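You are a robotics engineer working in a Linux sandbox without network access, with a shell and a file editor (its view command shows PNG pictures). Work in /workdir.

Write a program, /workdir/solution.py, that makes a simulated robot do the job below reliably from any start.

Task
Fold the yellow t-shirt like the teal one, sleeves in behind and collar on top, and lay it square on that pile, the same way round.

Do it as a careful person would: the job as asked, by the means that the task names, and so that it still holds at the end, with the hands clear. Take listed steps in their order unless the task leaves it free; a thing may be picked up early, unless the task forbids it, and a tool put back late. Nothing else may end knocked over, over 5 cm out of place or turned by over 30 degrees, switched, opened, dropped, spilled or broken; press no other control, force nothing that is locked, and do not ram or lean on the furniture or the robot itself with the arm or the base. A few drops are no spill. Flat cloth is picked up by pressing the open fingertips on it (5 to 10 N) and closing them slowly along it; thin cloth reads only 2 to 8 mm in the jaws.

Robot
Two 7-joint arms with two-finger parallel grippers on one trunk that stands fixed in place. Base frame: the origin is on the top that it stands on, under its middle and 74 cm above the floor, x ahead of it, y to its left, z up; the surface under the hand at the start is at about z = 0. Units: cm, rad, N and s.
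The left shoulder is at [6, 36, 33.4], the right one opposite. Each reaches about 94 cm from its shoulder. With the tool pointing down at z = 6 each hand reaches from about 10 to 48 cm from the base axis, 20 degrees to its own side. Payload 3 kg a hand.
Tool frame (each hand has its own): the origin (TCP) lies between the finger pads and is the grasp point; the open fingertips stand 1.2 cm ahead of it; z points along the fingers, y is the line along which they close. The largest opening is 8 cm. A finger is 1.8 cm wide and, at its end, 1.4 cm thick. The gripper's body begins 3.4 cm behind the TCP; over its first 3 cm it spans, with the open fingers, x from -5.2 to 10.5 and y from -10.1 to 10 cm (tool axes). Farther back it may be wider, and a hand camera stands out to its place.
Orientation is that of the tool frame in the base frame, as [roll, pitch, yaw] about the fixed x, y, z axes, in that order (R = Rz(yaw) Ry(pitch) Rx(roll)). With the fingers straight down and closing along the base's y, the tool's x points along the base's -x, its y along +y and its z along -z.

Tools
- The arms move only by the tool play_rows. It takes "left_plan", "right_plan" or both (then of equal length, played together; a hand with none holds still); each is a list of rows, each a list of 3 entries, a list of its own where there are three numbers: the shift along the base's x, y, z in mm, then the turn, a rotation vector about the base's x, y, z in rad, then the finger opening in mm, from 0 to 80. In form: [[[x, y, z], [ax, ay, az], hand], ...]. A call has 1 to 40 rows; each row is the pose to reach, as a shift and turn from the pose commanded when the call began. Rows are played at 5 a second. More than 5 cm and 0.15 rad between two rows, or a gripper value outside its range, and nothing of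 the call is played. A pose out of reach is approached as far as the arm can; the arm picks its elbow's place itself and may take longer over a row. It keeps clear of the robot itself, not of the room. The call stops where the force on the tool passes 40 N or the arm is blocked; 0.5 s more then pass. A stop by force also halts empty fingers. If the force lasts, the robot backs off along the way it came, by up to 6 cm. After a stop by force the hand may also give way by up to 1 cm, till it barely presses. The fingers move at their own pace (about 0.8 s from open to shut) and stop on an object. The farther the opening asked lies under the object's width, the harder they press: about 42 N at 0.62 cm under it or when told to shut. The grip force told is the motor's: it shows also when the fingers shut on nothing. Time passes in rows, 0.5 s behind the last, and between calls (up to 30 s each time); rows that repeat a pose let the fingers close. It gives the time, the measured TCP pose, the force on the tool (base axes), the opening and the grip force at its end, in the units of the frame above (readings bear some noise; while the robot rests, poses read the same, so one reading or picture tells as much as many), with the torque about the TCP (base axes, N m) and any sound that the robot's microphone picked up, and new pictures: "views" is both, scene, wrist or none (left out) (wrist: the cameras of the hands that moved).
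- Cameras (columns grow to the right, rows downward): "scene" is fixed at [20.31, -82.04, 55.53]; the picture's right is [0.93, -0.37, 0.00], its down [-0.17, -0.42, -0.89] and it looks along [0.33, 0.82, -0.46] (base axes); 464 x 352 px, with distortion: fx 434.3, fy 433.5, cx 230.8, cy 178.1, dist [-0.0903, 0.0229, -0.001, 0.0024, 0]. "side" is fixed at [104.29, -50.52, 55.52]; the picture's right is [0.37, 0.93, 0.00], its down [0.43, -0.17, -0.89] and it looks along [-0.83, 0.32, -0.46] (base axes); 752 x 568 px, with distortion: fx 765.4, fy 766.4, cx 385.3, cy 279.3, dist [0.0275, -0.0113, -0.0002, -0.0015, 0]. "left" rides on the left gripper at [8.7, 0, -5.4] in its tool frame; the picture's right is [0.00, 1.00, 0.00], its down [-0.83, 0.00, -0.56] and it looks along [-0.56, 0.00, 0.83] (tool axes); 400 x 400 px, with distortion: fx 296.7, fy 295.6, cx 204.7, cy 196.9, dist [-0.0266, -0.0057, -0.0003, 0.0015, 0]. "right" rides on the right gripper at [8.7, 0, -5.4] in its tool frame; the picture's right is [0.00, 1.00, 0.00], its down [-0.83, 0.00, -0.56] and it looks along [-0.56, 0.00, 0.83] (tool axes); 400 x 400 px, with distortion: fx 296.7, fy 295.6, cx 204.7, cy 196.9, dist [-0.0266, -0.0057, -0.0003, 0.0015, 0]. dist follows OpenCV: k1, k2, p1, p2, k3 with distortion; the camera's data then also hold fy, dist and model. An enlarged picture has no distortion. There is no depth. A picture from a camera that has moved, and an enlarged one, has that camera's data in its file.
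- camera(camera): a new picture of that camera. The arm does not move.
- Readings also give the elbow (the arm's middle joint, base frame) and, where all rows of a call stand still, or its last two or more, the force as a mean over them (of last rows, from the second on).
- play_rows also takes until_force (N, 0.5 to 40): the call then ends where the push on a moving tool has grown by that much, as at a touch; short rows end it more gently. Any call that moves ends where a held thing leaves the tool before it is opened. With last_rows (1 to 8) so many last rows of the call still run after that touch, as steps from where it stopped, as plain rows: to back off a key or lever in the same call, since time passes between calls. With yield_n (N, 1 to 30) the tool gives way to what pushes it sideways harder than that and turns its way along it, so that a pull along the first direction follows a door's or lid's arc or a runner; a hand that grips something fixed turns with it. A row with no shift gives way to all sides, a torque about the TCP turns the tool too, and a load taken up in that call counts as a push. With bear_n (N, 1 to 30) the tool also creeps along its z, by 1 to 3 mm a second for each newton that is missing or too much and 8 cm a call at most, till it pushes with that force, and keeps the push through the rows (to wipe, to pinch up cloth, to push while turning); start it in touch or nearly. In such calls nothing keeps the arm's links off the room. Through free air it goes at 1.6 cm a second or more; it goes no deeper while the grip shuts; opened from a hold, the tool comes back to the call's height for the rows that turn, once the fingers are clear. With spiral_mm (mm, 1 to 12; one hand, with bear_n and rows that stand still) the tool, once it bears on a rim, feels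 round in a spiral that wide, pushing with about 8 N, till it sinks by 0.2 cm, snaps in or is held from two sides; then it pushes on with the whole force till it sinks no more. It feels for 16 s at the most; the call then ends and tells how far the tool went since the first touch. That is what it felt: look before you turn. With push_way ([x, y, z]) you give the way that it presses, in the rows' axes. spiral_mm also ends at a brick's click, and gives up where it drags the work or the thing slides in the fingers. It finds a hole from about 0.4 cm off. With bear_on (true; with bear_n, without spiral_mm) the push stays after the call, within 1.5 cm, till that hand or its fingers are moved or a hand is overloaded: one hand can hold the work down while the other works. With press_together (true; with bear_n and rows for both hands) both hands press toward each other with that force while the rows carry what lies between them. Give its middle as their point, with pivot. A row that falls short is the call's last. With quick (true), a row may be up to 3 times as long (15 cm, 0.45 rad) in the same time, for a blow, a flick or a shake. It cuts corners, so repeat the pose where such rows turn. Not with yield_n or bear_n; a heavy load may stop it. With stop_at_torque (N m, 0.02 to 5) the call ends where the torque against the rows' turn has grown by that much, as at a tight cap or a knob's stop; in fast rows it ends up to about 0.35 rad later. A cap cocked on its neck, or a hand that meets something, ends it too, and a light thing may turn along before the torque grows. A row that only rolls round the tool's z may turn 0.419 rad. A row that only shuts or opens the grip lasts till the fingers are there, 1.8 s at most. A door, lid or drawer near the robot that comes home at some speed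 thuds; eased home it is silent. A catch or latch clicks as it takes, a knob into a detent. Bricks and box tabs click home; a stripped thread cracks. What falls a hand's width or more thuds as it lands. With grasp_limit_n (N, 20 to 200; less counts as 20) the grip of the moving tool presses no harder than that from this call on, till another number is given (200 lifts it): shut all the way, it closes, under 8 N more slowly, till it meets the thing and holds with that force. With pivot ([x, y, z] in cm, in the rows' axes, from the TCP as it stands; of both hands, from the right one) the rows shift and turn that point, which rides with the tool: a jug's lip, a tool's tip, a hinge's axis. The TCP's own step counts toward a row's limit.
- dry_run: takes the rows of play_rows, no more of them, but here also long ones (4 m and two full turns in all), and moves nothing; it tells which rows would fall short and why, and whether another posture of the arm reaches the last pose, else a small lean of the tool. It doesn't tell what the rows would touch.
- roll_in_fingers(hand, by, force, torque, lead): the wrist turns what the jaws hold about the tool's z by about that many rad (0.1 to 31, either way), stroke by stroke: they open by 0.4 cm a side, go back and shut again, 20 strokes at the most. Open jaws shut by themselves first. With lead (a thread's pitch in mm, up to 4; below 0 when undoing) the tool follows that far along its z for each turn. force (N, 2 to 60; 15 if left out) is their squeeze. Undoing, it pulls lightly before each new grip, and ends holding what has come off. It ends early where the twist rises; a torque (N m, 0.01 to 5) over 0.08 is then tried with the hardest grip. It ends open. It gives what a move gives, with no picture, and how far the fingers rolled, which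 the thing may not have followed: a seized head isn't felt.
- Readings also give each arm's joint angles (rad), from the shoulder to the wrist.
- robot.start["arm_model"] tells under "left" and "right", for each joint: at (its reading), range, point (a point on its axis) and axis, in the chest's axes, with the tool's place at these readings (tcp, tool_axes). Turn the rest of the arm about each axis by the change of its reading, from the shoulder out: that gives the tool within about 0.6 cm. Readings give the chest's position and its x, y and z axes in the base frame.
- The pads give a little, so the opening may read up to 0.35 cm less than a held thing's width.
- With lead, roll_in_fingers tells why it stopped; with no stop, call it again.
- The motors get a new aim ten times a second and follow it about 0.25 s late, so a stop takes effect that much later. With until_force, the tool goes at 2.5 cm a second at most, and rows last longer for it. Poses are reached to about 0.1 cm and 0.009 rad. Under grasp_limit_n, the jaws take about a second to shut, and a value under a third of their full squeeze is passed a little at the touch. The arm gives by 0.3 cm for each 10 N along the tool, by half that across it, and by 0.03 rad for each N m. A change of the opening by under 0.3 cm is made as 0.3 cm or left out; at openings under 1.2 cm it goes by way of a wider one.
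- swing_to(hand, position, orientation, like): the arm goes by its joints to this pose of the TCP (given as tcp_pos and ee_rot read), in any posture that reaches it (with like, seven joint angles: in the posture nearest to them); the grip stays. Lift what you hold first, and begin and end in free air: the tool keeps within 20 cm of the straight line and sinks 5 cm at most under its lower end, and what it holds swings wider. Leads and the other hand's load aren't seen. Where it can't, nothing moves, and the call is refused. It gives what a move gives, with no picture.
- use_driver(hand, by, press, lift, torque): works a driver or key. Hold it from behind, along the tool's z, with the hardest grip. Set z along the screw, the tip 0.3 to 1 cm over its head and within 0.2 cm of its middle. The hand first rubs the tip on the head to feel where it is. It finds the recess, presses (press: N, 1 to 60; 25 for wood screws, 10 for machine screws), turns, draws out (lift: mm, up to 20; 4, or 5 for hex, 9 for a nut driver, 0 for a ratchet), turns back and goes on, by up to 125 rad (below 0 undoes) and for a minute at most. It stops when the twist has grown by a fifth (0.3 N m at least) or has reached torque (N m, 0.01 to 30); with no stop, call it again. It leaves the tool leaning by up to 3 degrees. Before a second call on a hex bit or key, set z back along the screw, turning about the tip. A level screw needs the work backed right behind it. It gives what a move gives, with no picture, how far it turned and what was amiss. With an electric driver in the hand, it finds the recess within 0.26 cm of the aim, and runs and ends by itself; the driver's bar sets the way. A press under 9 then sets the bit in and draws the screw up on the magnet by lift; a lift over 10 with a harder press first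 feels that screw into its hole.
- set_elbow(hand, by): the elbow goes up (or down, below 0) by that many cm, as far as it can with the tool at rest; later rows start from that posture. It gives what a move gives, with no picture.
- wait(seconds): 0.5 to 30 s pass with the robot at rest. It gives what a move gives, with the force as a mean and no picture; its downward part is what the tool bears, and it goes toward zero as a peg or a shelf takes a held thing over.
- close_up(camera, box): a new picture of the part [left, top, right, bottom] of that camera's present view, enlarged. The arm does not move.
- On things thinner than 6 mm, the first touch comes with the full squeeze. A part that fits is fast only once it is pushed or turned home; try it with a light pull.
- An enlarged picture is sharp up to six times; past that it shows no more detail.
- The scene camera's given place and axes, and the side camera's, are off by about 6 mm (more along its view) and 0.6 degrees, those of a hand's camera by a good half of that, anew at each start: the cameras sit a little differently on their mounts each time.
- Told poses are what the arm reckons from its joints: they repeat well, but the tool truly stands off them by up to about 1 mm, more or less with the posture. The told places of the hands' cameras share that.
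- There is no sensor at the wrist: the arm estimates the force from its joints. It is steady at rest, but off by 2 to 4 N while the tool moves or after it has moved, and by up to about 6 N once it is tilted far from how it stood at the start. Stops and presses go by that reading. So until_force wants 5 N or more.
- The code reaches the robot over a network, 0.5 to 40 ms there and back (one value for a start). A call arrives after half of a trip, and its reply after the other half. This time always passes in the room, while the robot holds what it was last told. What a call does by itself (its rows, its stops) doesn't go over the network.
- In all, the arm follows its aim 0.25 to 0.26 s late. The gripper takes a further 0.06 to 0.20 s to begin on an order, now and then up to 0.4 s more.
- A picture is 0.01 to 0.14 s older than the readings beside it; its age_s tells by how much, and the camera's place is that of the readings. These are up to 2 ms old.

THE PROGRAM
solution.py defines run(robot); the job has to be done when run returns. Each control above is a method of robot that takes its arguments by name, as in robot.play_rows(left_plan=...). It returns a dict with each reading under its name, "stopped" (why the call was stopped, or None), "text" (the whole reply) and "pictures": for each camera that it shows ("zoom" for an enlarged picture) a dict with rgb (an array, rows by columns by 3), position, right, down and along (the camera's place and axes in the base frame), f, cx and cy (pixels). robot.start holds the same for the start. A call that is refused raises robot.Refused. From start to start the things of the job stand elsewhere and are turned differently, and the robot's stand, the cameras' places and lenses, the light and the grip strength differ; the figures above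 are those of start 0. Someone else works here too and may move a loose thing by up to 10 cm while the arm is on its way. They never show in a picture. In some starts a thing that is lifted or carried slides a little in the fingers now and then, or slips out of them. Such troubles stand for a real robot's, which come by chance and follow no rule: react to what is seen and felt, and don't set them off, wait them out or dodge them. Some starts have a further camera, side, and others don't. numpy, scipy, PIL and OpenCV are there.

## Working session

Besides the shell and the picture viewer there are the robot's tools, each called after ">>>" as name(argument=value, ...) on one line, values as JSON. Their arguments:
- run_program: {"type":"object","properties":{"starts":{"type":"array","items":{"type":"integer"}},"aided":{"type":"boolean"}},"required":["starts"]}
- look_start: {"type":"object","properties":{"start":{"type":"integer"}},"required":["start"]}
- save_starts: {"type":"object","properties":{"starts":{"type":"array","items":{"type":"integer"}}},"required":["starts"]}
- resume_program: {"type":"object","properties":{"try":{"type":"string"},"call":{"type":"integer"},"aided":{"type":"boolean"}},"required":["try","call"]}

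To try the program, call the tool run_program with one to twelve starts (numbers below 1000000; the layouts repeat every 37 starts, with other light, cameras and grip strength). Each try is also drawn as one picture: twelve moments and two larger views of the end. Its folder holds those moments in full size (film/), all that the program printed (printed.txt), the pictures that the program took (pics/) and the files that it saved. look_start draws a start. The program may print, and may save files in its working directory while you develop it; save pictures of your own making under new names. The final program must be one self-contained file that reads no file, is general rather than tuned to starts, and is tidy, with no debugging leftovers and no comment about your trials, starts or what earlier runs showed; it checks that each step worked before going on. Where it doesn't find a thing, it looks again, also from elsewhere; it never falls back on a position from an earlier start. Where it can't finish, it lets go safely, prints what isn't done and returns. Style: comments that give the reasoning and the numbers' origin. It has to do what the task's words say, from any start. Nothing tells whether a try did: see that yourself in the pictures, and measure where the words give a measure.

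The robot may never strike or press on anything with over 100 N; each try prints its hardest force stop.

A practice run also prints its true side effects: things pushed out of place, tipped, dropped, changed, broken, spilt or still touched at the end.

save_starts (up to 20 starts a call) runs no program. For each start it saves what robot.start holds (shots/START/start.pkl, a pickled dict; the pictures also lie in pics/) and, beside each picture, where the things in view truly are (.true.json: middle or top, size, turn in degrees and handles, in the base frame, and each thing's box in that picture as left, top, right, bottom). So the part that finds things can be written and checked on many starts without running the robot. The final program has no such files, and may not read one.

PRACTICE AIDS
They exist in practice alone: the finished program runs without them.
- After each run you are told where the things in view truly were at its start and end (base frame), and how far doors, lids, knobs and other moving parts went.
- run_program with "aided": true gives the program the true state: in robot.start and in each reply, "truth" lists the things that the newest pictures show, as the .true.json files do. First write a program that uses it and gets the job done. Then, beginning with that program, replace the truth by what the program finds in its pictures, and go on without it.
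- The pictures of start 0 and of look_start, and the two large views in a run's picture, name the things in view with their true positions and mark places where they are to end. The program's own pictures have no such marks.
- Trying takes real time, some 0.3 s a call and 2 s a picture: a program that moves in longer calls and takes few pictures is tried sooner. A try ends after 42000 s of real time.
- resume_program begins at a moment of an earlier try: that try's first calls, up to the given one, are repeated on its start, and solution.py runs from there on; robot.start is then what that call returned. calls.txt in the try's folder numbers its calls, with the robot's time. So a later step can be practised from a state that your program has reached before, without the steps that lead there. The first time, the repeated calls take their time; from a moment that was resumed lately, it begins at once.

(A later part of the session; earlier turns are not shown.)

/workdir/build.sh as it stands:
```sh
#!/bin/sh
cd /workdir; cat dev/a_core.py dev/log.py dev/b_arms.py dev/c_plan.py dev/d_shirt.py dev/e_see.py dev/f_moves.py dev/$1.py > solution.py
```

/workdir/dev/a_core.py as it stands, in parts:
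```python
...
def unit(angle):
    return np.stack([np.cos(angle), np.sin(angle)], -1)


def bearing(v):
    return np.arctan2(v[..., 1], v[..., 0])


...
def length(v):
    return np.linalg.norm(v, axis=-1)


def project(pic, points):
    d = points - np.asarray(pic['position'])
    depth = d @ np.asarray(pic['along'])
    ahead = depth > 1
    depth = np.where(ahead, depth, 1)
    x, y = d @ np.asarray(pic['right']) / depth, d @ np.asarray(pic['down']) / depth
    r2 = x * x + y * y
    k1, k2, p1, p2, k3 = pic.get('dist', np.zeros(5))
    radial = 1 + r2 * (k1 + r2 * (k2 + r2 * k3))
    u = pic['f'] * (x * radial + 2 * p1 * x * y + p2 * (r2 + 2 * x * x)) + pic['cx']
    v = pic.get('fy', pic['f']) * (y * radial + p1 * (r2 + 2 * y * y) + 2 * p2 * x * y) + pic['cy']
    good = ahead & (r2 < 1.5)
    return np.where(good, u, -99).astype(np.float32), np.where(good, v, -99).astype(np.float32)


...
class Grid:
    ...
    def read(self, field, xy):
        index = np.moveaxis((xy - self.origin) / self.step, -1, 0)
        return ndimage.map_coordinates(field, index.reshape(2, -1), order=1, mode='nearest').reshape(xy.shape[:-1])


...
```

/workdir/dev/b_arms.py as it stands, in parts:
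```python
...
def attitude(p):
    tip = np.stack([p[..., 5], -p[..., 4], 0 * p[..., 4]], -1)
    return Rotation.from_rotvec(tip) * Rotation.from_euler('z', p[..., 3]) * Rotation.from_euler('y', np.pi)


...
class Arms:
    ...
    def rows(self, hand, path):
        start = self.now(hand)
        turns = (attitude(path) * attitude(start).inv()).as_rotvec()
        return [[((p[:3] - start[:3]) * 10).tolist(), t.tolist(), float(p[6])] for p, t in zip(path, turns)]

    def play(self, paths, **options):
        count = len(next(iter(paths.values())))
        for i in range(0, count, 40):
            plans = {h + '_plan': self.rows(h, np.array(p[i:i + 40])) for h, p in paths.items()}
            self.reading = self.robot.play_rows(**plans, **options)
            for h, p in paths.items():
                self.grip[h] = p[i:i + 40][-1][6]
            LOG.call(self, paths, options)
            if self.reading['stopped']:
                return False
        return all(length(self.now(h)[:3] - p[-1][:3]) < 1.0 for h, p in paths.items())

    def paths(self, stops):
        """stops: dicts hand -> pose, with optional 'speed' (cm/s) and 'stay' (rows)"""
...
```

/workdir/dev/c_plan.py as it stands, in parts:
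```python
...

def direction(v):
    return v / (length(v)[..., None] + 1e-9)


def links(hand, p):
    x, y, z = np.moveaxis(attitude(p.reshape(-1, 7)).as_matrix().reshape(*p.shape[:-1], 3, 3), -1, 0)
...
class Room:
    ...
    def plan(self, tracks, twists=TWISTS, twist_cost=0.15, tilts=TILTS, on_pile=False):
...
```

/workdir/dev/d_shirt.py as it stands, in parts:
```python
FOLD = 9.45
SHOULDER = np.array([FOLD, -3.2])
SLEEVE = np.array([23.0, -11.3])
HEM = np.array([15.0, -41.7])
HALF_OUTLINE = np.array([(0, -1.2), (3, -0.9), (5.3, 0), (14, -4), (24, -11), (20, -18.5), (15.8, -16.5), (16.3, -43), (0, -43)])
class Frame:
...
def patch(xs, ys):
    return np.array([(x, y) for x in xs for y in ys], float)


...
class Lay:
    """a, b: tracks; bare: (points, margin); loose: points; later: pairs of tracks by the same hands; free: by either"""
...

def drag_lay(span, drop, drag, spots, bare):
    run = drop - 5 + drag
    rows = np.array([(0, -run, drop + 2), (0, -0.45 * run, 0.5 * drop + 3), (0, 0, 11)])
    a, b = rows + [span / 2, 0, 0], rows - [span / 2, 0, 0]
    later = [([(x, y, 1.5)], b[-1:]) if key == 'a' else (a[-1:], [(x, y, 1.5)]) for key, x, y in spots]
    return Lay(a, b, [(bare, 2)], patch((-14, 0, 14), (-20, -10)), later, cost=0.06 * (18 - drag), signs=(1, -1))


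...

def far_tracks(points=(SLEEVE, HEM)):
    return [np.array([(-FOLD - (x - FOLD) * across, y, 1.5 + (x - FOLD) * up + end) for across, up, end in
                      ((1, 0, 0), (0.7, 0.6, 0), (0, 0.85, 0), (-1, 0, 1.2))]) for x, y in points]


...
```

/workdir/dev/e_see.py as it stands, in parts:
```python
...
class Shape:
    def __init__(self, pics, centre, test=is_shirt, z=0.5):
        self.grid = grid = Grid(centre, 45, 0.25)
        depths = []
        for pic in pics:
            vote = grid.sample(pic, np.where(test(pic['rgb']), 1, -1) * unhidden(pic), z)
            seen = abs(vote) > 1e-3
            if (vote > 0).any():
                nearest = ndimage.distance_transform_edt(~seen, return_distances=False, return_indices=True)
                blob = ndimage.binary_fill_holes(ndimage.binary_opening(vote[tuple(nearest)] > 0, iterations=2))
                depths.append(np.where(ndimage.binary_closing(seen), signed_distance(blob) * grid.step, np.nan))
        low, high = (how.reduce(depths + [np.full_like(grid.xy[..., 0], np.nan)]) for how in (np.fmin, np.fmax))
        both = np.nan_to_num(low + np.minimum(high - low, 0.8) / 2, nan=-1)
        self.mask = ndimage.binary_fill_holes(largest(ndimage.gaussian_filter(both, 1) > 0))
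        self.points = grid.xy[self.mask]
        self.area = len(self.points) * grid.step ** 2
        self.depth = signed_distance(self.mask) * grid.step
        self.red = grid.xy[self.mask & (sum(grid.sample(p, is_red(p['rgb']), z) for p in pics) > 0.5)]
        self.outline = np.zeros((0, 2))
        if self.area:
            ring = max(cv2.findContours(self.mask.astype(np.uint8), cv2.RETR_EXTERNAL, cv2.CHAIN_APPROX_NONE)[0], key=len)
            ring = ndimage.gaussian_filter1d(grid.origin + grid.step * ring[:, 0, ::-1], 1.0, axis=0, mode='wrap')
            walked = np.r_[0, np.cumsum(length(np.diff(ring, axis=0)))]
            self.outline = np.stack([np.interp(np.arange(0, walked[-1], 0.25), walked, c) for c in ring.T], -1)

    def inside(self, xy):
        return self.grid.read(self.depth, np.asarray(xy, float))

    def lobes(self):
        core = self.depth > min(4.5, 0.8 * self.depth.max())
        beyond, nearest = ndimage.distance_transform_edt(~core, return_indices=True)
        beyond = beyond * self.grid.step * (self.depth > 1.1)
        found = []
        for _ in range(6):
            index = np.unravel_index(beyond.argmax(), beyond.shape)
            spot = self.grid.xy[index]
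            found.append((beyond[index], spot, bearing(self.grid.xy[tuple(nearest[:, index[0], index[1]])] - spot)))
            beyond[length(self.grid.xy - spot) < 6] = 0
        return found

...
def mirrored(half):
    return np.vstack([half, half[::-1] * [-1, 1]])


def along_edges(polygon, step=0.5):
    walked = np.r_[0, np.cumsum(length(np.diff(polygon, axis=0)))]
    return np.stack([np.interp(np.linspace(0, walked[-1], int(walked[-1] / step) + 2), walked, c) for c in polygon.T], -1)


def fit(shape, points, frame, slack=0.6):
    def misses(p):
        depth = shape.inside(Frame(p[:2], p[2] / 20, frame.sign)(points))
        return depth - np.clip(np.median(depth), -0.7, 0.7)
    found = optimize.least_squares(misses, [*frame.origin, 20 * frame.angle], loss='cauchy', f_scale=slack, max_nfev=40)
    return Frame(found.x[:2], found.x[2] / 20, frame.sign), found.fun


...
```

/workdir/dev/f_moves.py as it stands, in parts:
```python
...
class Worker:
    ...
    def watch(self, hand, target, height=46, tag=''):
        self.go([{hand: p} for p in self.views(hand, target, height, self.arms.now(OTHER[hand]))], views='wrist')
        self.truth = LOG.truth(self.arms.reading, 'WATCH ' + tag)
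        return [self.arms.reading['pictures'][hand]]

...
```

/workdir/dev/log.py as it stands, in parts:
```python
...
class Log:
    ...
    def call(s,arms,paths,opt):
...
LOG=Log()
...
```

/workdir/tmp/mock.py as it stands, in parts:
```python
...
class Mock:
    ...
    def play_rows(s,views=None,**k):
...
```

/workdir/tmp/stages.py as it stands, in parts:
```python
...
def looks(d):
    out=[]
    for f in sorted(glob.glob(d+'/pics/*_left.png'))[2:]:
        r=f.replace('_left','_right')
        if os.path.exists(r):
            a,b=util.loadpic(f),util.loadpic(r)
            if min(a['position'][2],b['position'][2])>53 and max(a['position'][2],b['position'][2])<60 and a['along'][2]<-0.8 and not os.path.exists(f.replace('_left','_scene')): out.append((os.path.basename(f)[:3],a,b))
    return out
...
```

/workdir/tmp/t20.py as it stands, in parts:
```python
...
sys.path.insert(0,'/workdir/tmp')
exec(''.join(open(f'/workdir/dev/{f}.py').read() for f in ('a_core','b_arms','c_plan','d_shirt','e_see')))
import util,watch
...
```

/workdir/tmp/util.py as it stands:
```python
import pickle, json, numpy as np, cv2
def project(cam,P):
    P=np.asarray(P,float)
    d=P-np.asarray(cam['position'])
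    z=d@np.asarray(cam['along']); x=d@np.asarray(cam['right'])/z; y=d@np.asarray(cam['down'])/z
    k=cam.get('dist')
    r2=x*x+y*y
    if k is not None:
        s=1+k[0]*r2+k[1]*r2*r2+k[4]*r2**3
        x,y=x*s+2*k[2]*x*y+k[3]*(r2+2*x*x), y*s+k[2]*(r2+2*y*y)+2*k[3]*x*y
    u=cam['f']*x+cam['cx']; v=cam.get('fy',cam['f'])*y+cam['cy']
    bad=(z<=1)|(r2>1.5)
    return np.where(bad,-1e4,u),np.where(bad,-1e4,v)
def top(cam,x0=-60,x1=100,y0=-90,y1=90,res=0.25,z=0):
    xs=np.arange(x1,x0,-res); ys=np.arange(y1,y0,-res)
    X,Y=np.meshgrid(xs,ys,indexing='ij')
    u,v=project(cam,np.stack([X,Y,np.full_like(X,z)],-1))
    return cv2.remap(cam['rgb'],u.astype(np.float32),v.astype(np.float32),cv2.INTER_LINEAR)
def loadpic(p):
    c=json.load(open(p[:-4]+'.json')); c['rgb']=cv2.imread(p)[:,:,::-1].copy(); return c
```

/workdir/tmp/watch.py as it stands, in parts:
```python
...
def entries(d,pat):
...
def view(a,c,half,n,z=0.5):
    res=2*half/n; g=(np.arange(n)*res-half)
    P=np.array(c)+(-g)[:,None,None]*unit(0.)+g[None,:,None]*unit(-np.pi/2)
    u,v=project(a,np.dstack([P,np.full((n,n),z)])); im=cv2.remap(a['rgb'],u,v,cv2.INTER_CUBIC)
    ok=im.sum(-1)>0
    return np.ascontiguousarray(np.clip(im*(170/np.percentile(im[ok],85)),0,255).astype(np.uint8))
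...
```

View /workdir/tmp/a.png

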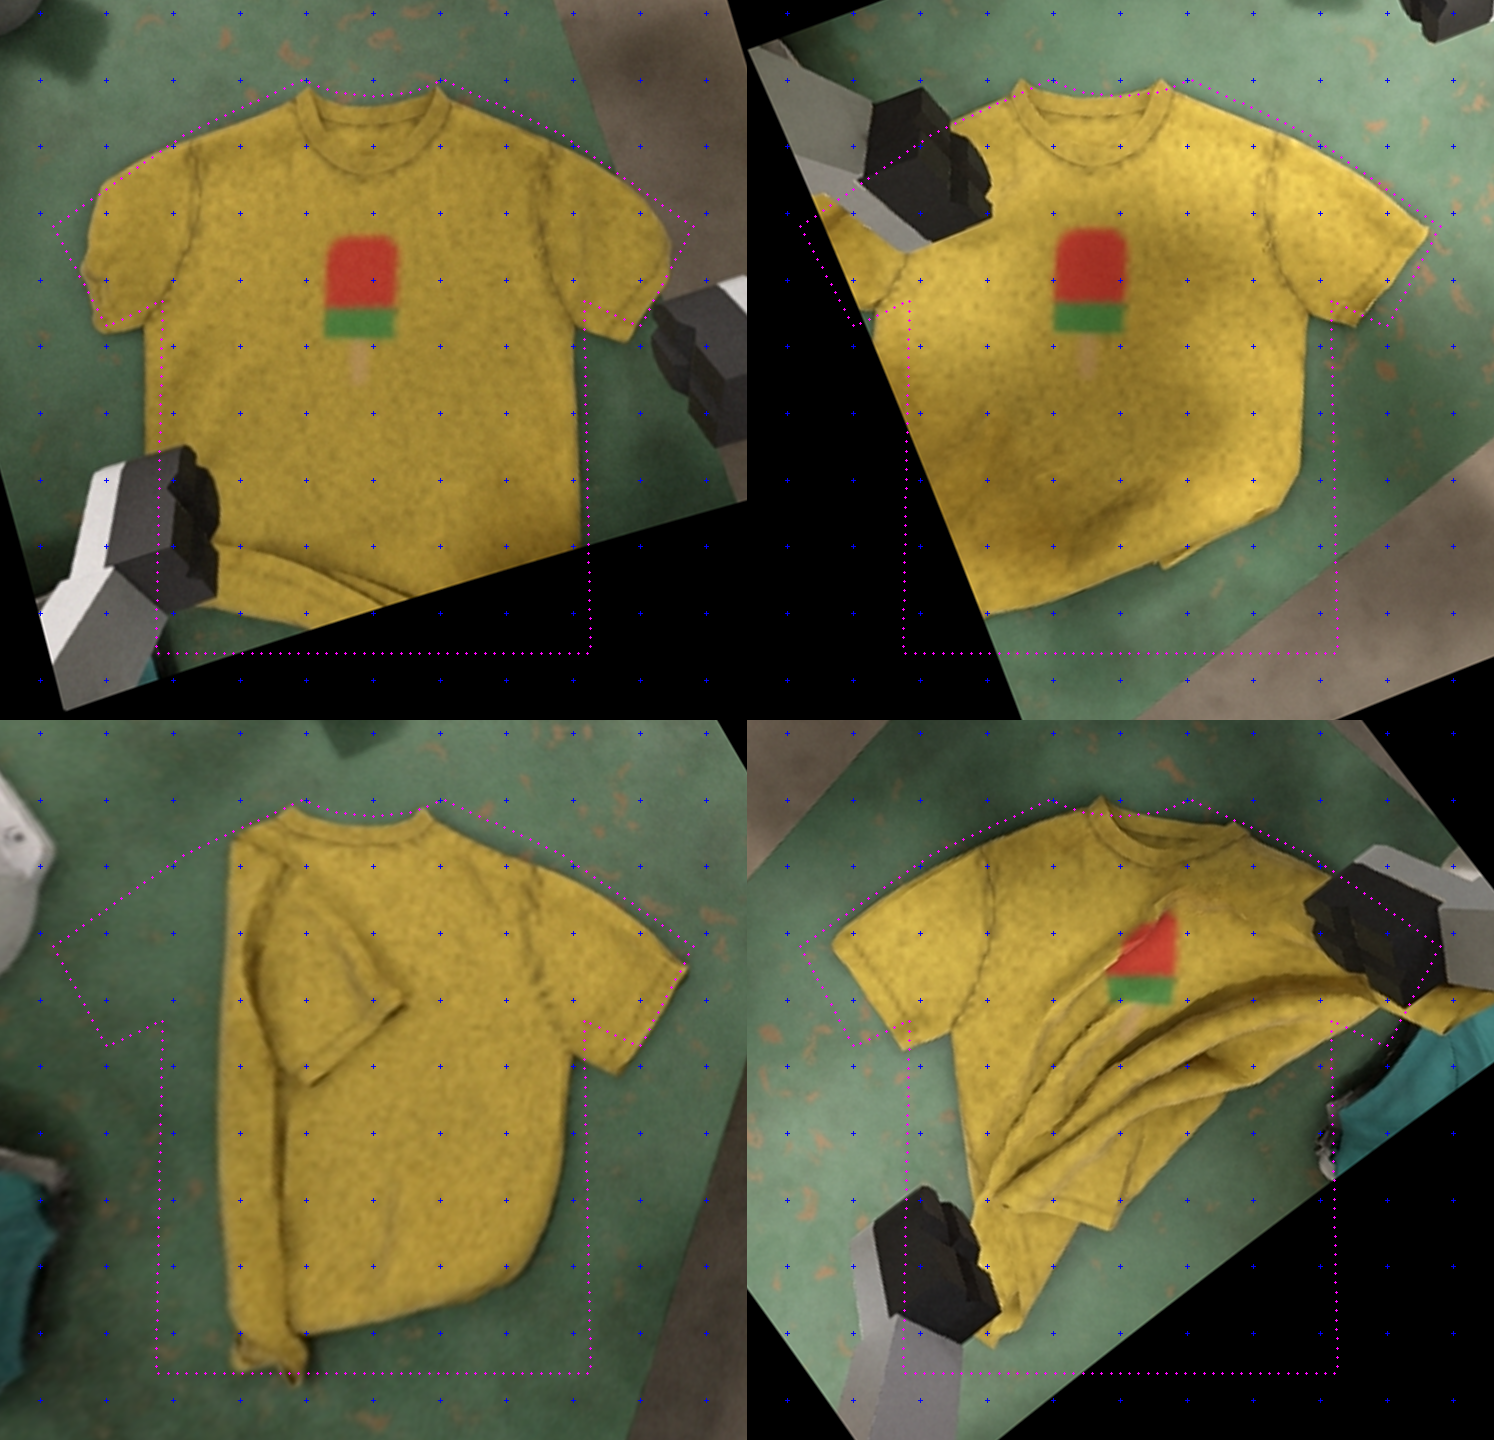

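```bash
cd /workdir && cp -r dev dev_x5 && python3 - <<'EOF'
import re
s=open('dev/d_shirt.py').read()
s=s.replace("SLEEVE = np.array([23.0, -11.3])","SLEEVE = np.array([23.2, -11.7])")
s=re.sub(r"HALF_OUTLINE = .*\n","HALF_OUTLINE = np.array([(0, -1.3), (3, -1.1), (4.3, -0.7), (5.15, -0.15), (6.3, -1), (13.8, -4), (19.5, -7.2), (25.1, -11.4),\n                         (19.9, -19.1), (16.3, -18), (16.3, -43), (0, -43)])\n",s)
open('dev/d_shirt.py','w').write(s)
s=open('dev/e_see.py').read()
s=s.replace("""            walked = np.r_[0, np.cumsum(length(np.diff(ring, axis=0)))]
            self.outline = np.stack([np.interp(np.arange(0, walked[-1], 0.25), walked, c) for c in ring.T], -1)
""","""            self.outline = along_edges(ring if cv2.contourArea(ring.astype(np.float32), True) > 0 else ring[::-1], 0.25)
""")
s=s.replace("""    def lobes(self):""","""    def tip(self, near, way, reach=6):
        fit_for_pinch = (self.depth > 1.15) & (length(self.grid.xy - near) < reach)
        points = self.grid.xy[fit_for_pinch]
        return points[np.argmax(points @ way)] if len(points) else None

    def lobes(self):""")
s+='''

EDGE = along_edges(HALF_OUTLINE, 0.6)
COLLAR = mirrored(EDGE[(EDGE[:, 0] < 8.3) & (EDGE[:, 1] > -5)])
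SHOULDER_EDGE = EDGE[(EDGE[:, 0] > 7) & (EDGE[:, 0] < 13) & (EDGE[:, 1] > -5)]
SLEEVE_EDGE = EDGE[(EDGE[:, 0] > 13) & (EDGE[:, 1] > -21)]


def rms(values):
    return float(np.sqrt(np.mean(np.square(values))))


def collars(shape):
    ring = shape.outline
    angles = bearing(np.roll(ring, -22, 0) - np.roll(ring, 22, 0)) - np.pi / 2
    frames = [Frame(p + 1.2 * unit(a), a) for p, a in zip(ring[::2], angles[::2])]
    rough = shape.inside([f(COLLAR) for f in frames]).std(1)
    minima = np.flatnonzero(rough == ndimage.minimum_filter1d(rough, 11, mode='wrap'))
    fits = [fit(shape, COLLAR, frames[i]) for i in minima[np.argsort(rough[minima])[:6]]]
    return sorted(((rms(miss), frame) for frame, miss in fits), key=lambda f: f[0])


def sides(shape, collar):
    out = []
    for sign in (1, -1):
        frame = Frame(collar.origin, collar.angle, sign)
        shoulder = rms(shape.inside(frame(SHOULDER_EDGE)) - np.median(shape.inside(frame(COLLAR))))
        own, miss = fit(shape, SLEEVE_EDGE, frame)
        out.append((frame, shoulder, rms(miss), length(own([16, -11]) - frame([16, -11])), abs(own.angle - frame.angle)))
    return out
'''
open('dev/e_see.py','w').write(s)
EOF
cat > tmp/t21.py <<'EOF'
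import sys,glob,numpy as np,cv2,time
sys.path.insert(0,'/workdir/tmp')
exec(''.join(open(f'/workdir/dev/{f}.py').read() for f in ('a_core','b_arms','c_plan','d_shirt','e_see')))
import util,watch,stages
cases=[]
for d in sorted(glob.glob('/workdir/runs/011_*')):
    for tag,num,tr in watch.entries(d,'WATCH|LOOK'):
        cases.append((d,num,tag,[util.loadpic(f) for f in sorted(glob.glob(f'{d}/pics/{num}_*.png'))],tr[4]))
for d in sorted(glob.glob('/workdir/runs/010_*')):
    for n,a,b in stages.looks(d): cases.append((d,n,'',[a,b],None))
for d,num,tag,ps,neck in cases:
    sh=Shape(ps,(35,-5)); t=time.time()
    if sh.area<50: continue
    o=[]
    for r,f in collars(sh)[:2]:
        o.append(f"{r:.2f}{'*' if neck and length(f([0,-1.6])-neck[:2])<2.5 else ' '} "+' '.join(str(np.round(x[1:],2).tolist()) for x in sides(sh,f)))
    print(d[-11:],num,tag[-7:],' | '.join(o).replace(', ',','))
print(time.time()-t)
EOF
python3 tmp/t21.py
```

```text
011_start11 010 CH cone 0.27  [0.64,0.9,17.17,0.58] [0.72,1.23,11.43,0.71] | 0.43  [3.2,1.06,15.04,0.33] [1.87,5.55,22.03,0.41]
011_start11 021 corners 0.29  [3.32,1.03,3.95,0.58] [1.27,0.87,9.97,0.43] | 0.33  [2.52,0.81,13.65,0.39] [1.34,1.05,6.62,0.54]
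011_start11 032 corners 0.30  [1.28,1.33,16.94,0.1] [1.96,1.65,27.71,0.7] | 0.33  [2.17,1.91,54.44,1.01] [1.29,1.14,12.36,0.15]
011_start13 011 CH cone 0.31  [1.06,3.38,2114.38,0.54] [0.4,0.65,9.8,0.09] | 0.33  [0.27,0.64,11.02,0.18] [0.6,0.76,15.53,0.57]
011_start13 021 corners 0.13* [0.22,0.81,8.4,0.2] [0.22,0.16,0.98,0.11] | 0.32  [2.62,0.81,20.04,0.6] [0.26,0.16,11.3,0.53]
011_start14 010 CH cone 0.28* [2.23,1.23,9.35,0.54] [3.09,2.2,31.74,0.38] | 0.29  [1.0,0.83,16.31,0.58] [2.14,0.81,9.11,0.64]
011_start14 023 corners 0.32  [1.57,1.09,8.17,0.61] [1.18,1.06,9.05,0.23] | 0.32  [2.16,4.27,6.67,0.42] [0.39,1.53,11.31,0.32]
011_start14 045 TCH top 0.15* [0.24,0.94,2.87,0.06] [0.11,0.9,2.33,0.22] | 0.30  [0.42,0.97,5.15,0.23] [0.43,1.01,9.99,0.01]
011_start14 057 OK side 0.10* [0.08,0.16,0.5,0.03] [2.24,3.29,13.56,0.01] | 0.26  [0.82,0.16,9.74,0.39] [0.5,1.01,6.39,0.3]
/011_start2 011 CH cone 0.20* [0.27,0.46,1.95,0.37] [0.47,0.4,6.15,1.75] | 0.24  [0.9,0.46,9.66,0.06] [0.5,0.51,11.85,0.28]
/011_start2 021 corners 0.07* [0.08,0.84,4.45,0.17] [0.19,0.17,0.69,0.07] | 0.30  [0.7,5.48,33.3,0.41] [0.46,0.17,9.34,0.43]
/011_start2 033 corners 0.30  [0.83,1.29,18.86,0.59] [2.69,1.66,16.35,1.52] | 0.39  [2.91,5.5,19.56,0.16] [3.55,1.67,23.89,0.46]
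011_start21 010 CH cone 0.22  [1.58,2.57,20.92,1.53] [0.14,0.59,13.26,0.42] | 0.33  [1.96,5.33,31.19,0.83] [1.2,0.53,15.56,0.51]
011_start21 021 corners 0.27  [3.17,0.73,15.68,1.0] [2.31,0.87,7.45,0.59] | 0.29  [2.03,1.44,5.55,0.52] [3.2,3.21,31.27,1.71]
011_start31 010 CH cone 0.32  [1.35,1.26,20.09,0.17] [3.46,1.05,17.05,0.26] | 0.39  [1.47,1.42,21.36,0.1] [2.82,1.98,24.46,0.16]
011_start31 021 corners 0.29  [0.56,1.25,0.32,0.65] [2.7,1.68,18.37,0.17] | 0.31  [1.88,0.7,16.68,0.57] [1.72,1.13,8.53,0.41]
/011_start4 011 CH cone 0.32  [0.37,0.77,11.55,0.19] [2.92,0.84,15.17,0.71] | 0.32  [3.31,1.16,13.88,0.63] [0.97,0.66,10.33,0.18]
/011_start4 022 corners 0.21* [1.02,1.02,9.75,0.17] [0.59,0.14,2.96,0.19] | 0.33  [0.54,0.45,13.34,0.46] [2.43,1.44,0.1,0.0]
/011_start4 033 corners 0.23  [1.46,1.18,5.86,0.58] [0.98,1.02,14.4,0.58] | 0.29  [0.93,1.2,15.91,0.92] [2.59,2.53,4.63,0.06]
/011_start4 052 TCH top 0.24* [0.09,0.13,0.53,0.03] [3.61,1.18,10.36,0.22] | 0.25  [1.41,1.21,13.14,0.94] [0.94,3.28,2.45,0.09]
/011_start4 063 OK side 0.26  [2.23,3.27,44.56,1.23] [0.61,0.63,9.92,0.34] | 0.32  [1.39,2.68,11.51,0.71] [2.21,1.09,20.59,0.26]
/011_start5 011 CH cone 0.44  [0.14,1.9,12.25,0.8] [2.33,3.63,110.83,2.35] | 0.51* [1.87,0.72,12.73,0.76] [0.94,1.65,9.02,0.41]
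/011_start5 022 corners 0.42  [1.61,1.14,14.5,1.3] [1.45,2.21,10.97,0.06] | 0.42  [1.44,0.92,6.94,0.24] [3.5,2.3,25.34,0.47]
/011_start9 014 CH cone 0.31  [1.03,0.54,15.27,0.53] [1.03,2.09,15.4,0.85] | 0.38  [1.33,0.51,4.39,0.5] [3.18,0.82,22.26,0.47]
/011_start9 024 corners 0.29  [2.33,0.98,20.83,0.55] [2.37,0.53,8.69,0.83] | 0.29  [2.33,0.87,5.03,0.82] [3.01,0.5,17.34,0.55]
/010_start0 022  0.23  [0.28,0.93,5.41,0.36] [1.75,0.6,8.33,0.56] | 0.29  [1.48,0.93,3.58,0.36] [2.19,3.11,45.76,0.77]
/010_start0 032  0.26  [0.19,0.88,4.89,0.32] [1.75,0.52,8.76,0.49] | 0.29  [3.23,0.88,16.92,0.76] [1.43,2.09,12.42,0.76]
/010_start0 042  0.29  [1.18,0.73,9.36,0.51] [0.97,0.52,4.17,0.42] | 0.31  [1.9,0.72,5.31,0.13] [0.42,0.53,10.53,0.25]
010_start11 022  0.30  [1.42,0.95,8.46,0.6] [0.8,1.65,49.46,0.64] | 0.30  [1.28,1.61,2.86,0.42] [2.53,0.86,17.54,0.83]
010_start11 033  0.32  [2.11,0.57,4.03,0.75] [1.1,0.47,32.01,2.52] | 0.32  [1.03,1.5,12.82,0.6] [2.93,0.47,22.22,1.0]
010_start11 042  0.28  [1.98,0.66,15.72,0.59] [1.74,1.65,13.37,0.63] | 0.32  [1.13,1.17,5.51,0.5] [2.05,1.94,15.83,0.54]
010_start11 051  0.26  [2.26,1.29,11.7,0.75] [0.62,1.11,9.76,1.09] | 0.31  [1.72,1.2,13.75,0.92] [1.35,1.31,12.82,1.12]
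010_start12 022  0.44  [2.45,4.33,26.01,0.35] [3.08,0.49,17.58,0.55] | 0.44  [2.4,1.0,14.43,0.45] [0.96,3.95,23.48,0.29]
010_start14 020  0.25  [0.68,2.49,32.08,0.08] [1.46,0.91,10.55,0.24] | 0.28  [1.15,1.08,14.13,0.56] [1.13,4.88,20.16,0.36]
010_start17 021  0.26  [1.23,0.96,13.28,0.12] [1.98,1.09,6.82,0.69] | 0.29  [0.89,1.97,1.83,0.08] [2.89,2.55,39.01,0.38]
010_start26 022  0.29  [2.55,0.67,12.86,0.25] [2.19,0.82,7.37,0.54] | 0.31  [0.43,0.73,12.74,0.18] [1.12,2.65,15.79,1.44]
010_start26 035  0.31  [2.35,0.65,10.04,0.4] [0.89,1.55,23.51,0.77] | 0.40  [0.99,1.09,3.71,0.25] [0.11,0.51,6.39,0.06]
/010_start3 021  0.27  [1.47,1.38,20.5,0.02] [0.42,0.8,12.75,0.2] | 0.29  [1.82,1.21,6.33,0.54] [1.03,0.8,8.34,0.41]
010_start31 021  0.27  [2.12,2.82,8.83,1.37] [3.07,1.46,18.75,0.05] | 0.33  [1.08,1.39,7.49,0.14] [0.97,0.58,6.1,0.38]
010_start31 039  0.29  [1.28,0.61,3.57,0.39] [3.46,1.14,18.46,0.16] | 0.30  [1.33,0.61,10.75,0.16] [0.59,0.81,1.71,0.03]
010_start31 049  0.29  [1.3,0.6,4.15,0.33] [1.57,1.27,12.31,0.08] | 0.32  [1.31,0.6,10.59,0.19] [1.07,0.92,2.12,0.13]
010_start31 057  0.24  [1.25,0.65,5.46,0.45] [1.36,1.14,11.81,0.15] | 0.31  [1.55,0.65,12.19,0.07] [0.85,0.7,2.13,0.1]
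/010_start4 023  0.28  [2.71,2.14,55.52,0.15] [1.4,5.56,18.27,0.76] | 0.30  [1.0,1.13,3.36,0.53] [3.03,0.94,16.76,0.81]
/010_start4 034  0.26  [2.58,0.93,8.55,0.41] [2.64,0.98,18.57,0.65] | 0.28  [1.79,0.92,6.89,0.99] [2.15,0.49,16.19,0.54]
/010_start4 044  0.26  [2.79,5.41,32.61,0.88] [1.27,0.82,14.38,0.63] | 0.30  [1.86,0.89,8.75,0.44] [2.16,0.81,0.46,0.77]
/010_start4 054  0.21  [1.71,0.53,15.57,0.54] [2.57,0.89,11.6,0.71] | 0.35  [2.46,1.08,13.5,0.86] [1.39,1.48,13.73,0.14]
/010_start9 022  0.27  [2.7,4.42,30.12,0.2] [0.89,1.22,6.52,0.12] | 0.29  [0.86,1.21,7.96,0.51] [0.76,2.83,24.32,0.01]
0.289628267288208
```

```bash
cd /workdir && cat > tmp/t22.py <<'EOF'
import sys,glob,numpy as np,cv2,time
sys.path.insert(0,'/workdir/tmp')
exec(''.join(open(f'/workdir/dev/{f}.py').read() for f in ('a_core','b_arms','c_plan','d_shirt','e_see')))
import util,watch
ims=[]
for d in sorted(glob.glob('/workdir/runs/011_*')):
    tag,num,tr=watch.entries(d,'SURVEY')[0]
    ps=[util.loadpic(f) for f in sorted(glob.glob(f'{d}/pics/{num}_*.png'))]
    sh=max((Shape(ps,(35,y)) for y in (-20,25)),key=lambda s:s.area)
    o=[]; c=sh.points.mean(0)
    p0=min(ps,key=lambda p:length(np.array(p['position'][:2])-c)); im=watch.view(p0,c,15,300)
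    px=lambda q:(int((15-(q[1]-c[1]))*10),int((15-(q[0]-c[0]))*10))
    for q in sh.outline[::2]: cv2.circle(im,px(q),0,(255,255,255))
    for f,p,a in sh.lobes():
        name=['H2','H1','S1','S2','N'][length(np.array(tr)[:,:2]-p).argmin()]
        ar=[(length(sh.points-p)<r).sum()/16/(np.pi*r*r) for r in (3,5)]
        o.append(f'{name} {f:.1f} {ar[0]:.2f} {ar[1]:.2f}'); cv2.circle(im,px(p),2,(255,0,0),-1)
    for name,q in zip(('H2','H1','S1','S2','N'),tr): cv2.circle(im,px(q),2,(255,0,255),-1); cv2.putText(im,name,px(q),0,0.35,(0,0,255))
    ims.append(im); print(d[-7:],' | '.join(o))
cv2.imwrite('/workdir/tmp/a.png',np.vstack([np.hstack(ims[i:i+6]) for i in (0,6)])[:,:,::-1])
EOF
python3 tmp/t22.py
```

```text
_start0 N 7.3 0.54 0.36 | S2 5.1 0.54 0.45 | S1 4.9 0.57 0.46 | H2 4.1 0.62 0.49 | S2 3.8 0.65 0.54 | S1 3.6 0.71 0.66
start11 N 8.0 0.51 0.35 | S2 5.3 0.53 0.43 | S1 4.5 0.59 0.47 | H2 4.0 0.61 0.50 | H1 4.0 0.59 0.51 | S2 3.6 0.69 0.60
start12 N 6.8 0.55 0.37 | S2 5.3 0.53 0.44 | S1 4.6 0.59 0.47 | H2 4.4 0.57 0.48 | S2 3.8 0.64 0.54 | H1 3.6 0.69 0.56
start13 N 6.2 0.55 0.39 | S2 5.4 0.54 0.43 | S1 5.2 0.57 0.45 | H2 4.2 0.61 0.49 | S2 3.8 0.65 0.53 | H1 3.6 0.70 0.58
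start14 N 7.2 0.59 0.38 | S2 5.1 0.56 0.45 | S1 4.7 0.58 0.47 | H2 4.2 0.60 0.51 | S2 3.8 0.63 0.52 | N 3.7 0.66 0.65
_start2 N 6.3 0.52 0.38 | S1 5.5 0.50 0.40 | S2 5.2 0.54 0.44 | H2 3.9 0.62 0.51 | S2 3.8 0.64 0.54 | H1 3.6 0.70 0.58
start21 N 6.5 0.57 0.39 | S2 5.1 0.53 0.45 | S1 5.0 0.59 0.46 | H2 4.3 0.59 0.50 | S2 3.8 0.64 0.53 | N 3.5 0.72 0.66
start31 N 7.4 0.55 0.36 | S2 5.2 0.54 0.44 | S1 4.8 0.58 0.48 | H2 4.3 0.58 0.48 | S2 3.6 0.68 0.57 | S1 3.6 0.72 0.67
_start4 N 6.5 0.56 0.38 | S2 5.1 0.52 0.44 | H2 4.7 0.55 0.45 | S1 4.5 0.61 0.47 | H1 4.0 0.63 0.52 | S2 3.8 0.64 0.53
_start5 N 5.7 0.54 0.39 | S1 5.3 0.53 0.43 | S2 4.8 0.52 0.46 | H2 4.3 0.61 0.52 | S2 3.8 0.63 0.53 | N 3.5 0.75 0.69
_start7 N 7.0 0.55 0.37 | S2 5.4 0.53 0.43 | S1 4.7 0.57 0.46 | H2 4.2 0.59 0.48 | S2 3.8 0.64 0.54 | H1 3.6 0.71 0.61
_start9 N 7.0 0.55 0.35 | S2 5.3 0.54 0.44 | H2 4.5 0.57 0.47 | S1 4.5 0.60 0.50 | S2 3.8 0.63 0.53 | N 3.5 0.74 0.68
```

View /workdir/tmp/a.png

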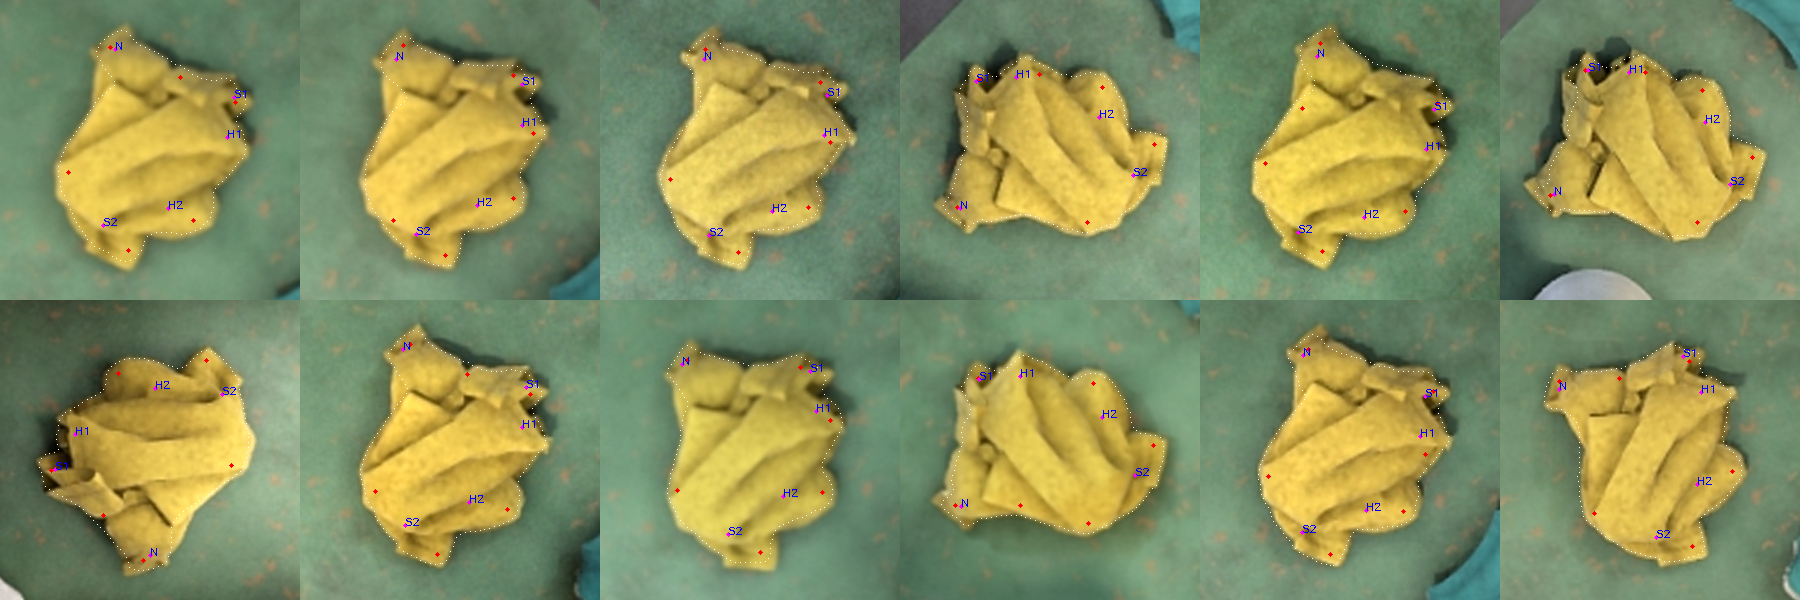

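```bash
cd /workdir && python3 - <<'EOF'
import re
s=open('dev/b_arms.py').read()
s=s.replace("""        turns = (attitude(path) * attitude(start).inv()).as_rotvec()
""","""        turns = (attitude(path) * attitude(start).inv()).as_rotvec()
        for before, turn in zip(turns, turns[1:]):
            other_way = turn - 2 * np.pi * direction(turn)
            if length(other_way - before) < length(turn - before):
                turn[:] = other_way
""")
s=s.replace("""    def play(self, paths, **options):
        count = len(next(iter(paths.values())))
        for i in range(0, count, 40):
            plans = {h + '_plan': self.rows(h, np.array(p[i:i + 40])) for h, p in paths.items()}
            self.reading = self.robot.play_rows(**plans, **options)
            for h, p in paths.items():
                self.grip[h] = p[i:i + 40][-1][6]
            LOG.call(self, paths, options)
            if self.reading['stopped']:
                return False
""","""    def play(self, paths, views='none', **options):
        done, count = 0, len(next(iter(paths.values())))
        while done < count:
            plans = {h: self.rows(h, np.array(p[done:done + 40])) for h, p in paths.items()}
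            turned = np.max([[length(np.array(row[1])) for row in plan] for plan in plans.values()], 0)
            part = int(np.argmax(np.append(turned, 9) > 2.7))
            done += part
            self.reading = self.robot.play_rows(**{h + '_plan': plan[:part] for h, plan in plans.items()},
                                                views=views if done == count else 'none', **options)
            self.grip.update({h: plan[part - 1][2] for h, plan in plans.items()})
            LOG.call(self, {h: p[:done] for h, p in paths.items()}, options)
            if self.reading['stopped']:
                return False
""")
open('dev/b_arms.py','w').write(s)
s=open('dev/a_core.py').read()
s=s.replace("""def project(""","""def direction(v):
    return v / (length(v)[..., None] + 1e-9)


def project(""",1)
open('dev/a_core.py','w').write(s)
s=open('dev/c_plan.py').read()
s=s.replace("""def direction(v):
    return v / (length(v)[..., None] + 1e-9)


""","")
open('dev/c_plan.py','w').write(s)

s=open('dev/d_shirt.py').read()
a=s.index("def drag_lay("); b=s.index("def far_tracks(")
s=s[:a]+'''def drag_tracks(span, drop, drag):
    run = drop - 2 + drag
    rows = np.array([(0, -run, drop + 2), (0, -0.47 * run, 0.5 * drop + 2), (0, -3.5, 6), (0, 0, 2.6)])
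    return rows + [span / 2, 0, 0], rows - [span / 2, 0, 0]


def wide_lay(drag):
    a, b = drag_tracks(46, 33, drag)
    later = [(a[-1:], [(-4, -27, 1.5)]), ([(4, -27, 1.5)], b[-1:])]
    bare = [(patch((-12, 0, 12), (-29, -20)), 0), (np.array([a[-1, :2], b[-1, :2]]), 2.5)]
    return Lay(a, b, bare, patch((-17, 17), (-31, -20, -10)), later, cost=0.06 * (15 - drag), signs=(1,))


def deep_lay(drag):
    a, b = drag_tracks(31, 44, drag)
    bare = [(np.array([(20, -25), (14, -34), (0, -15), (-15, -12)]), 0), (np.array([a[-1, :2], b[-1, :2], (20, -15.5)]), 2.5)]
    return Lay(a, b, bare, np.array([(-22, -29), (0, -32), (4, -44)]), [([(20, -15.5, 1.5)], b[-1:])], cost=0.06 * (15 - drag), signs=(1, -1))


def side_tracks(drag, points=(SHOULDER, HEM)):
    out = []
    for x, y in points:
        flap = max(x - FOLD, 0)
        out.append(np.array([(x - 33 - drag, y, 36), (x - 16 - drag / 2, y, 19), (x - 5, y, 6.5), (x - 0.3 * flap, y, 2.8 + 0.3 * flap),
                             (x - flap, y, 2.8 + 0.62 * flap), (x - 2 * flap, y, 2.7)]))
    return out


'''+s[b:]
s=s.replace('''def far_tracks(points=(SLEEVE, HEM)):
    return [np.array([(-FOLD - (x - FOLD) * across, y, 1.5 + (x - FOLD) * up + end) for across, up, end in
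                      ((1, 0, 0), (0.7, 0.6, 0), (0, 0.85, 0), (-1, 0, 1.2))]) for x, y in points]''','''def far_tracks(points=(SLEEVE, HEM), fold=FOLD):
    return [np.array([(-fold - (x - fold) * across, y, 1.5 + max(x - fold, 2) * up + end) for across, up, end in
                      ((1, 0, 0), (0.7, 0.6, 0), (0, 0.85, 0), (-0.7, 0.5, 0.6), (-1, 0, 1.5))]) for x, y in points]''')
open('dev/d_shirt.py','w').write(s)
EOF
cat tmp/t10.py; cat tmp/mock.py
```

```text
import sys,pickle,time
exec(''.join(open(f'dev/{n}.py').read() for n in ('a_core','b_arms','c_plan','d_shirt','e_see')))
L=pickle.load(open('tmp/layouts.pkl','rb'))
L[25].update(ways=L[26]['ways'],edges=L[26]['edges'])
def room_of(s):
    l=L[s]; e=l['edges'].copy()
    if s==21: e[2]=5
    elif l['pile'][1]<0: e[1]=120-e[3]
    else: e[2]=120-e[0]
    return Room(l['ways'],e,l['pile'],l['collar'])
px=lambda p:np.int32(np.c_[(55-p[:,1])*3,(85-p[:,0])*3])
def draw(room,rs,lab):
    g=np.stack(np.meshgrid(np.arange(85,-15,-1/3),np.arange(55,-70,-1/3),indexing='ij'),-1)
    im=np.zeros((*g.shape[:2],3),np.uint8); im[room.inside_edge(g)>0]=(80,120,80); im[room.off_pile(g)<0]=(160,160,0); im[room.off_robot(g)<0]=230
    for r,c in zip(rs,[(0,255,255),(0,100,255),(255,0,255)]):
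        f,h,lay=r[2:5]
        for t,hh in ((lay.a,h),(lay.b,OTHER[h])):
            cv2.polylines(im,[px(f(t))],False,c,1); cv2.putText(im,hh[0].upper(),tuple(px(f(t))[-1]),0,0.5,c,2)
        for p,m in lay.bare:
            for q in px(f(p)): cv2.circle(im,tuple(q),2,c,-1)
    cv2.putText(im,lab+' '+' '.join(f'{r[0]:.2f}' for r in rs),(5,15),0,0.5,(255,255,255)); return im
if __name__=='__main__':
    ims=[]
    for s in map(int,sys.argv[1:]):
        room=room_of(s); t=time.time()
        D=(6,12,18)
        R=[places(room,[cone_lay(0)],['left' if L[s]['heap']['centre'][1]>0 else 'right']),
           places(room,[drag_lay(43,32,d,[('a',15,-26),('b',-15,-26)],patch((-15,0,15),(-27,-20))) for d in D]),
           places(room,[drag_lay(31,45,d,[('a',-15,-27)],patch([-15],(-30,-22))) for d in D]),
           places(room,[drag_lay(30,42,d,[('a',-9.45,-35)],patch((-10,0,10),(-38,-28))) for d in D]),
           places(room,[side_lay(d) for d in (3,8,12)],count=40)]
        print(s,round(time.time()-t,1),[np.round([r[0][0],*r[0][5]],1).tolist()+[round(r[0][4].cost/.06)] for r in R])
        for k,r in enumerate(R):
            way=lambda x:(x[2].axes[0 if k==4 else 1]@direction(x[2](x[4].bare[0][0].mean(0))-[0,0]))>0
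            ims.append(draw(room,r[:1]+[x for x in r if way(x)!=way(r[0])][:1],str(s)))
    cv2.imwrite('tmp/a.png',np.vstack([np.hstack(ims[i:i+5]) for i in range(0,len(ims),5)]))
import sys,os,pickle,time,numpy as np,cv2
from scipy.spatial.transform import Rotation as R
sys.path.insert(0,'/workdir')
L=pickle.load(open('/workdir/tmp/layouts.pkl','rb')); L[25].update(ways=L[26]['ways'],edges=L[26]['edges'])
class Refused(Exception): pass
class Mock:
    Refused=Refused
    def __init__(s,n,sol):
        s.sol=sol; d=pickle.load(open(f'/workdir/shots/{n%37}/start.pkl','rb')); s.l=L[n%37]; s.t=0; s.cam=d['pictures']['left']
        s.e=s.l['edges'].copy()
        if n%37==21: s.e[2]=5
        elif s.l['pile'][1]<0: s.e[1]=120-s.e[3]
        else: s.e[2]=120-s.e[0]
        s.p={h:np.array(d[h+'_tcp_pos']) for h in('left','right')}; s.r={h:R.from_euler('xyz',d[h+'_ee_rot']) for h in s.p}; s.w={h:8.0 for h in s.p}
        s.y=dict(s.l['heap']); s.poly=np.array(s.y['corners'])[:,:2]; s.start=dict(d,truth=s.truth()); s.pinches=0
    def truth(s): return [s.y,dict(name='folded teal t-shirt',centre=[*s.l['pile'],3.1],yaw=np.degrees(s.l['collar'])-90)]
    def pic(s,h,box=None):
        M=s.r[h].as_matrix(); c=dict(position=s.p[h]+M@[8.7,0,-5.4],right=M@[0,1,0],down=M@[-.829,0,-.56],along=M@[-.56,0,.829],f=296.7,cx=200,cy=200)
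        if box is not None:
            k=400/(box[2]-box[0]); c.update(f=c['f']*k,cx=(200-box[0])*k,cy=(200-box[1])*k)
        v,u=np.indices((400,400)); d=c['along']+((u-c['cx'])/c['f'])[...,None]*c['right']+((v-c['cy'])/c['f'])[...,None]*c['down']
        P=(c['position']+d*(-c['position'][2]/np.minimum(d[...,2:],-1e-3)))[...,:2]
        im=np.zeros((400,400,3),np.uint8); im[:]=(120,100,80); im[(P@s.l['ways'].T<s.e).all(-1)]=(90,120,95)
        def fill(poly,z,col):
            u,v=s.sol.project(c,np.c_[poly,np.full(len(poly),z)]); cv2.fillPoly(im,[np.int32(np.c_[u,v])],col)
        a=s.l['collar']; ax=np.array([[np.cos(a),np.sin(a)],[-np.sin(a),np.cos(a)]])
        fill(s.l['pile']+s.sol.mirrored(s.sol.PILE_OUTLINE)[:,::-1]@ax,4,(40,120,125)); fill(s.poly,0.3,(190,160,50))
        if getattr(s,'red',None) is not None: fill(s.red,0.3,(200,40,30))
        return dict(c,rgb=im)
    def reply(s,cams=()):
        o=dict(time_s=s.t,stopped=None,text='',pictures={h:s.pic(h) for h in cams},truth=s.truth())
        for h in s.p: o.update({h+'_tcp_pos':s.p[h].round(2).tolist(),h+'_ee_rot':s.r[h].as_euler('xyz').tolist(),h+'_width':s.w[h],h+'_force':[0,0,0],h+'_elbow':[0,0,0]})
        return o
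    def dry_run(s,**k): return dict(text='every row is in reach')
    def camera(s,camera): return s.reply([camera])
    def close_up(s,camera,box): return dict(s.reply(),pictures=dict(zoom=s.pic(camera,box)))
    def wait(s,seconds): s.t+=seconds; return s.reply()
    def play_rows(s,views=None,**k):
        hs=[h for h in s.p if h+'_plan' in k]; opened=[]
        for h in hs:
            rows=k[h+'_plan']; assert 1<=len(rows)<=40
            last=(np.zeros(3),R.identity())
            for a,b,g in rows:
                a=np.array(a)/10; b=R.from_rotvec(b); assert 0<=g<=80
                assert np.linalg.norm(a-last[0])<=5*(3 if k.get('quick') else 1) and (b*last[1].inv()).magnitude()<=0.15*(3 if k.get('quick') else 1),('row',a-last[0],(b*last[1].inv()).magnitude())
                last=(a,b)
            if s.w[h]<1 and g>10: opened.append(s.p[h].copy())
            s.p[h]=s.p[h]+a; s.r[h]=b*s.r[h]; s.w[h]=max(g/10,0.4)
            if 'bear_n' in k: s.p[h][2]=1.5
        s.t+=len(rows)*0.2+0.5+(2.5 if 'bear_n' in k else 0)
        if opened: s.released(opened)
        return s.reply(hs if views in('wrist','both') else ())
    def released(s,pts): pass
def go(n,cls=Mock):
    d=f'/workdir/tmp/mock/x_start{n}'; os.makedirs(d,exist_ok=True); os.chdir(d)
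    if os.path.exists('log.txt'): os.remove('log.txt')
    sys.modules.pop('solution',None); import solution
    m=cls(n,solution); t=time.time(); solution.run(m); print(n,'sim',round(m.t),'cpu',round(time.time()-t,1))
class Flat(Mock):
    """puts a plausible outline on the table after each release"""
    def reply(s,cams=()):
        fr=sys._getframe(1); names={}
        while fr: names.setdefault(fr.f_code.co_name,fr.f_locals); fr=fr.f_back
        S=s.sol; full=S.mirrored(S.HALF_OUTLINE)
        if cams and ('watch' in names or 'look' in names):
            tag=(names.get('watch') or names['look'])['tag']
            if tag=='cone': s.poly=names['open_out']['frame']([(-5,0),(5,2),(4,30),(-4,30)])
            if tag=='corners':
                f=names['open_out']['frame']; s.n=getattr(s,'n',0)+1
                s.poly=f([(-16,-27),(16,-27),(16,0),(-16,0)]) if s.two else f([(0,-22),(20,0),(-20,0)]) if s.n==1 else f([(-14,-27),(10,-27),(18,-16),(16,0),(-14,0)])
            if tag=='top':
                f=names['side_lays']['lay']; F=S.Frame(f([0,-37]),f.angle+np.pi); s.poly=F(full); s.y=dict(s.y,neck=[*F([0,-2]),0]); s.red=F([(-2,-12),(2,-12),(2,-16),(-2,-16)]) if s.up else None
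            if tag=='side':
                F=names['side_lays']['F']; s.poly=F(np.r_[S.HALF_OUTLINE*[-1,1],[(9.45,-43),(9.45,-2),(5.3,0)]]); s.red=F([(-2,-12),(2,-12),(2,-16),(-2,-16)]) if names['side_lays']['more']==1 else None
                s.y=dict(s.y,own_corners=[[*F(p),0] for p in((-15.8,-42.5),(3,-43),(-5,-11),(-23,-11))],neck=[*F([0,-2]),0])
            if tag=='strip': s.poly=names['far_fold']['G']([(-9.4,0),(9.4,0),(9.4,-43),(-9.4,-43)])
            if tag=='packet': s.poly=names['half_fold']['G']([(-9.4,-22),(9.4,-22),(9.4,-44),(-9.4,-44)])
        return super().reply(cams)
if __name__=='__main__':
    for n in sys.argv[1:]:
        Flat.two=int(n)%2==0; Flat.up=int(n)%3>0; go(int(n),Flat)
```

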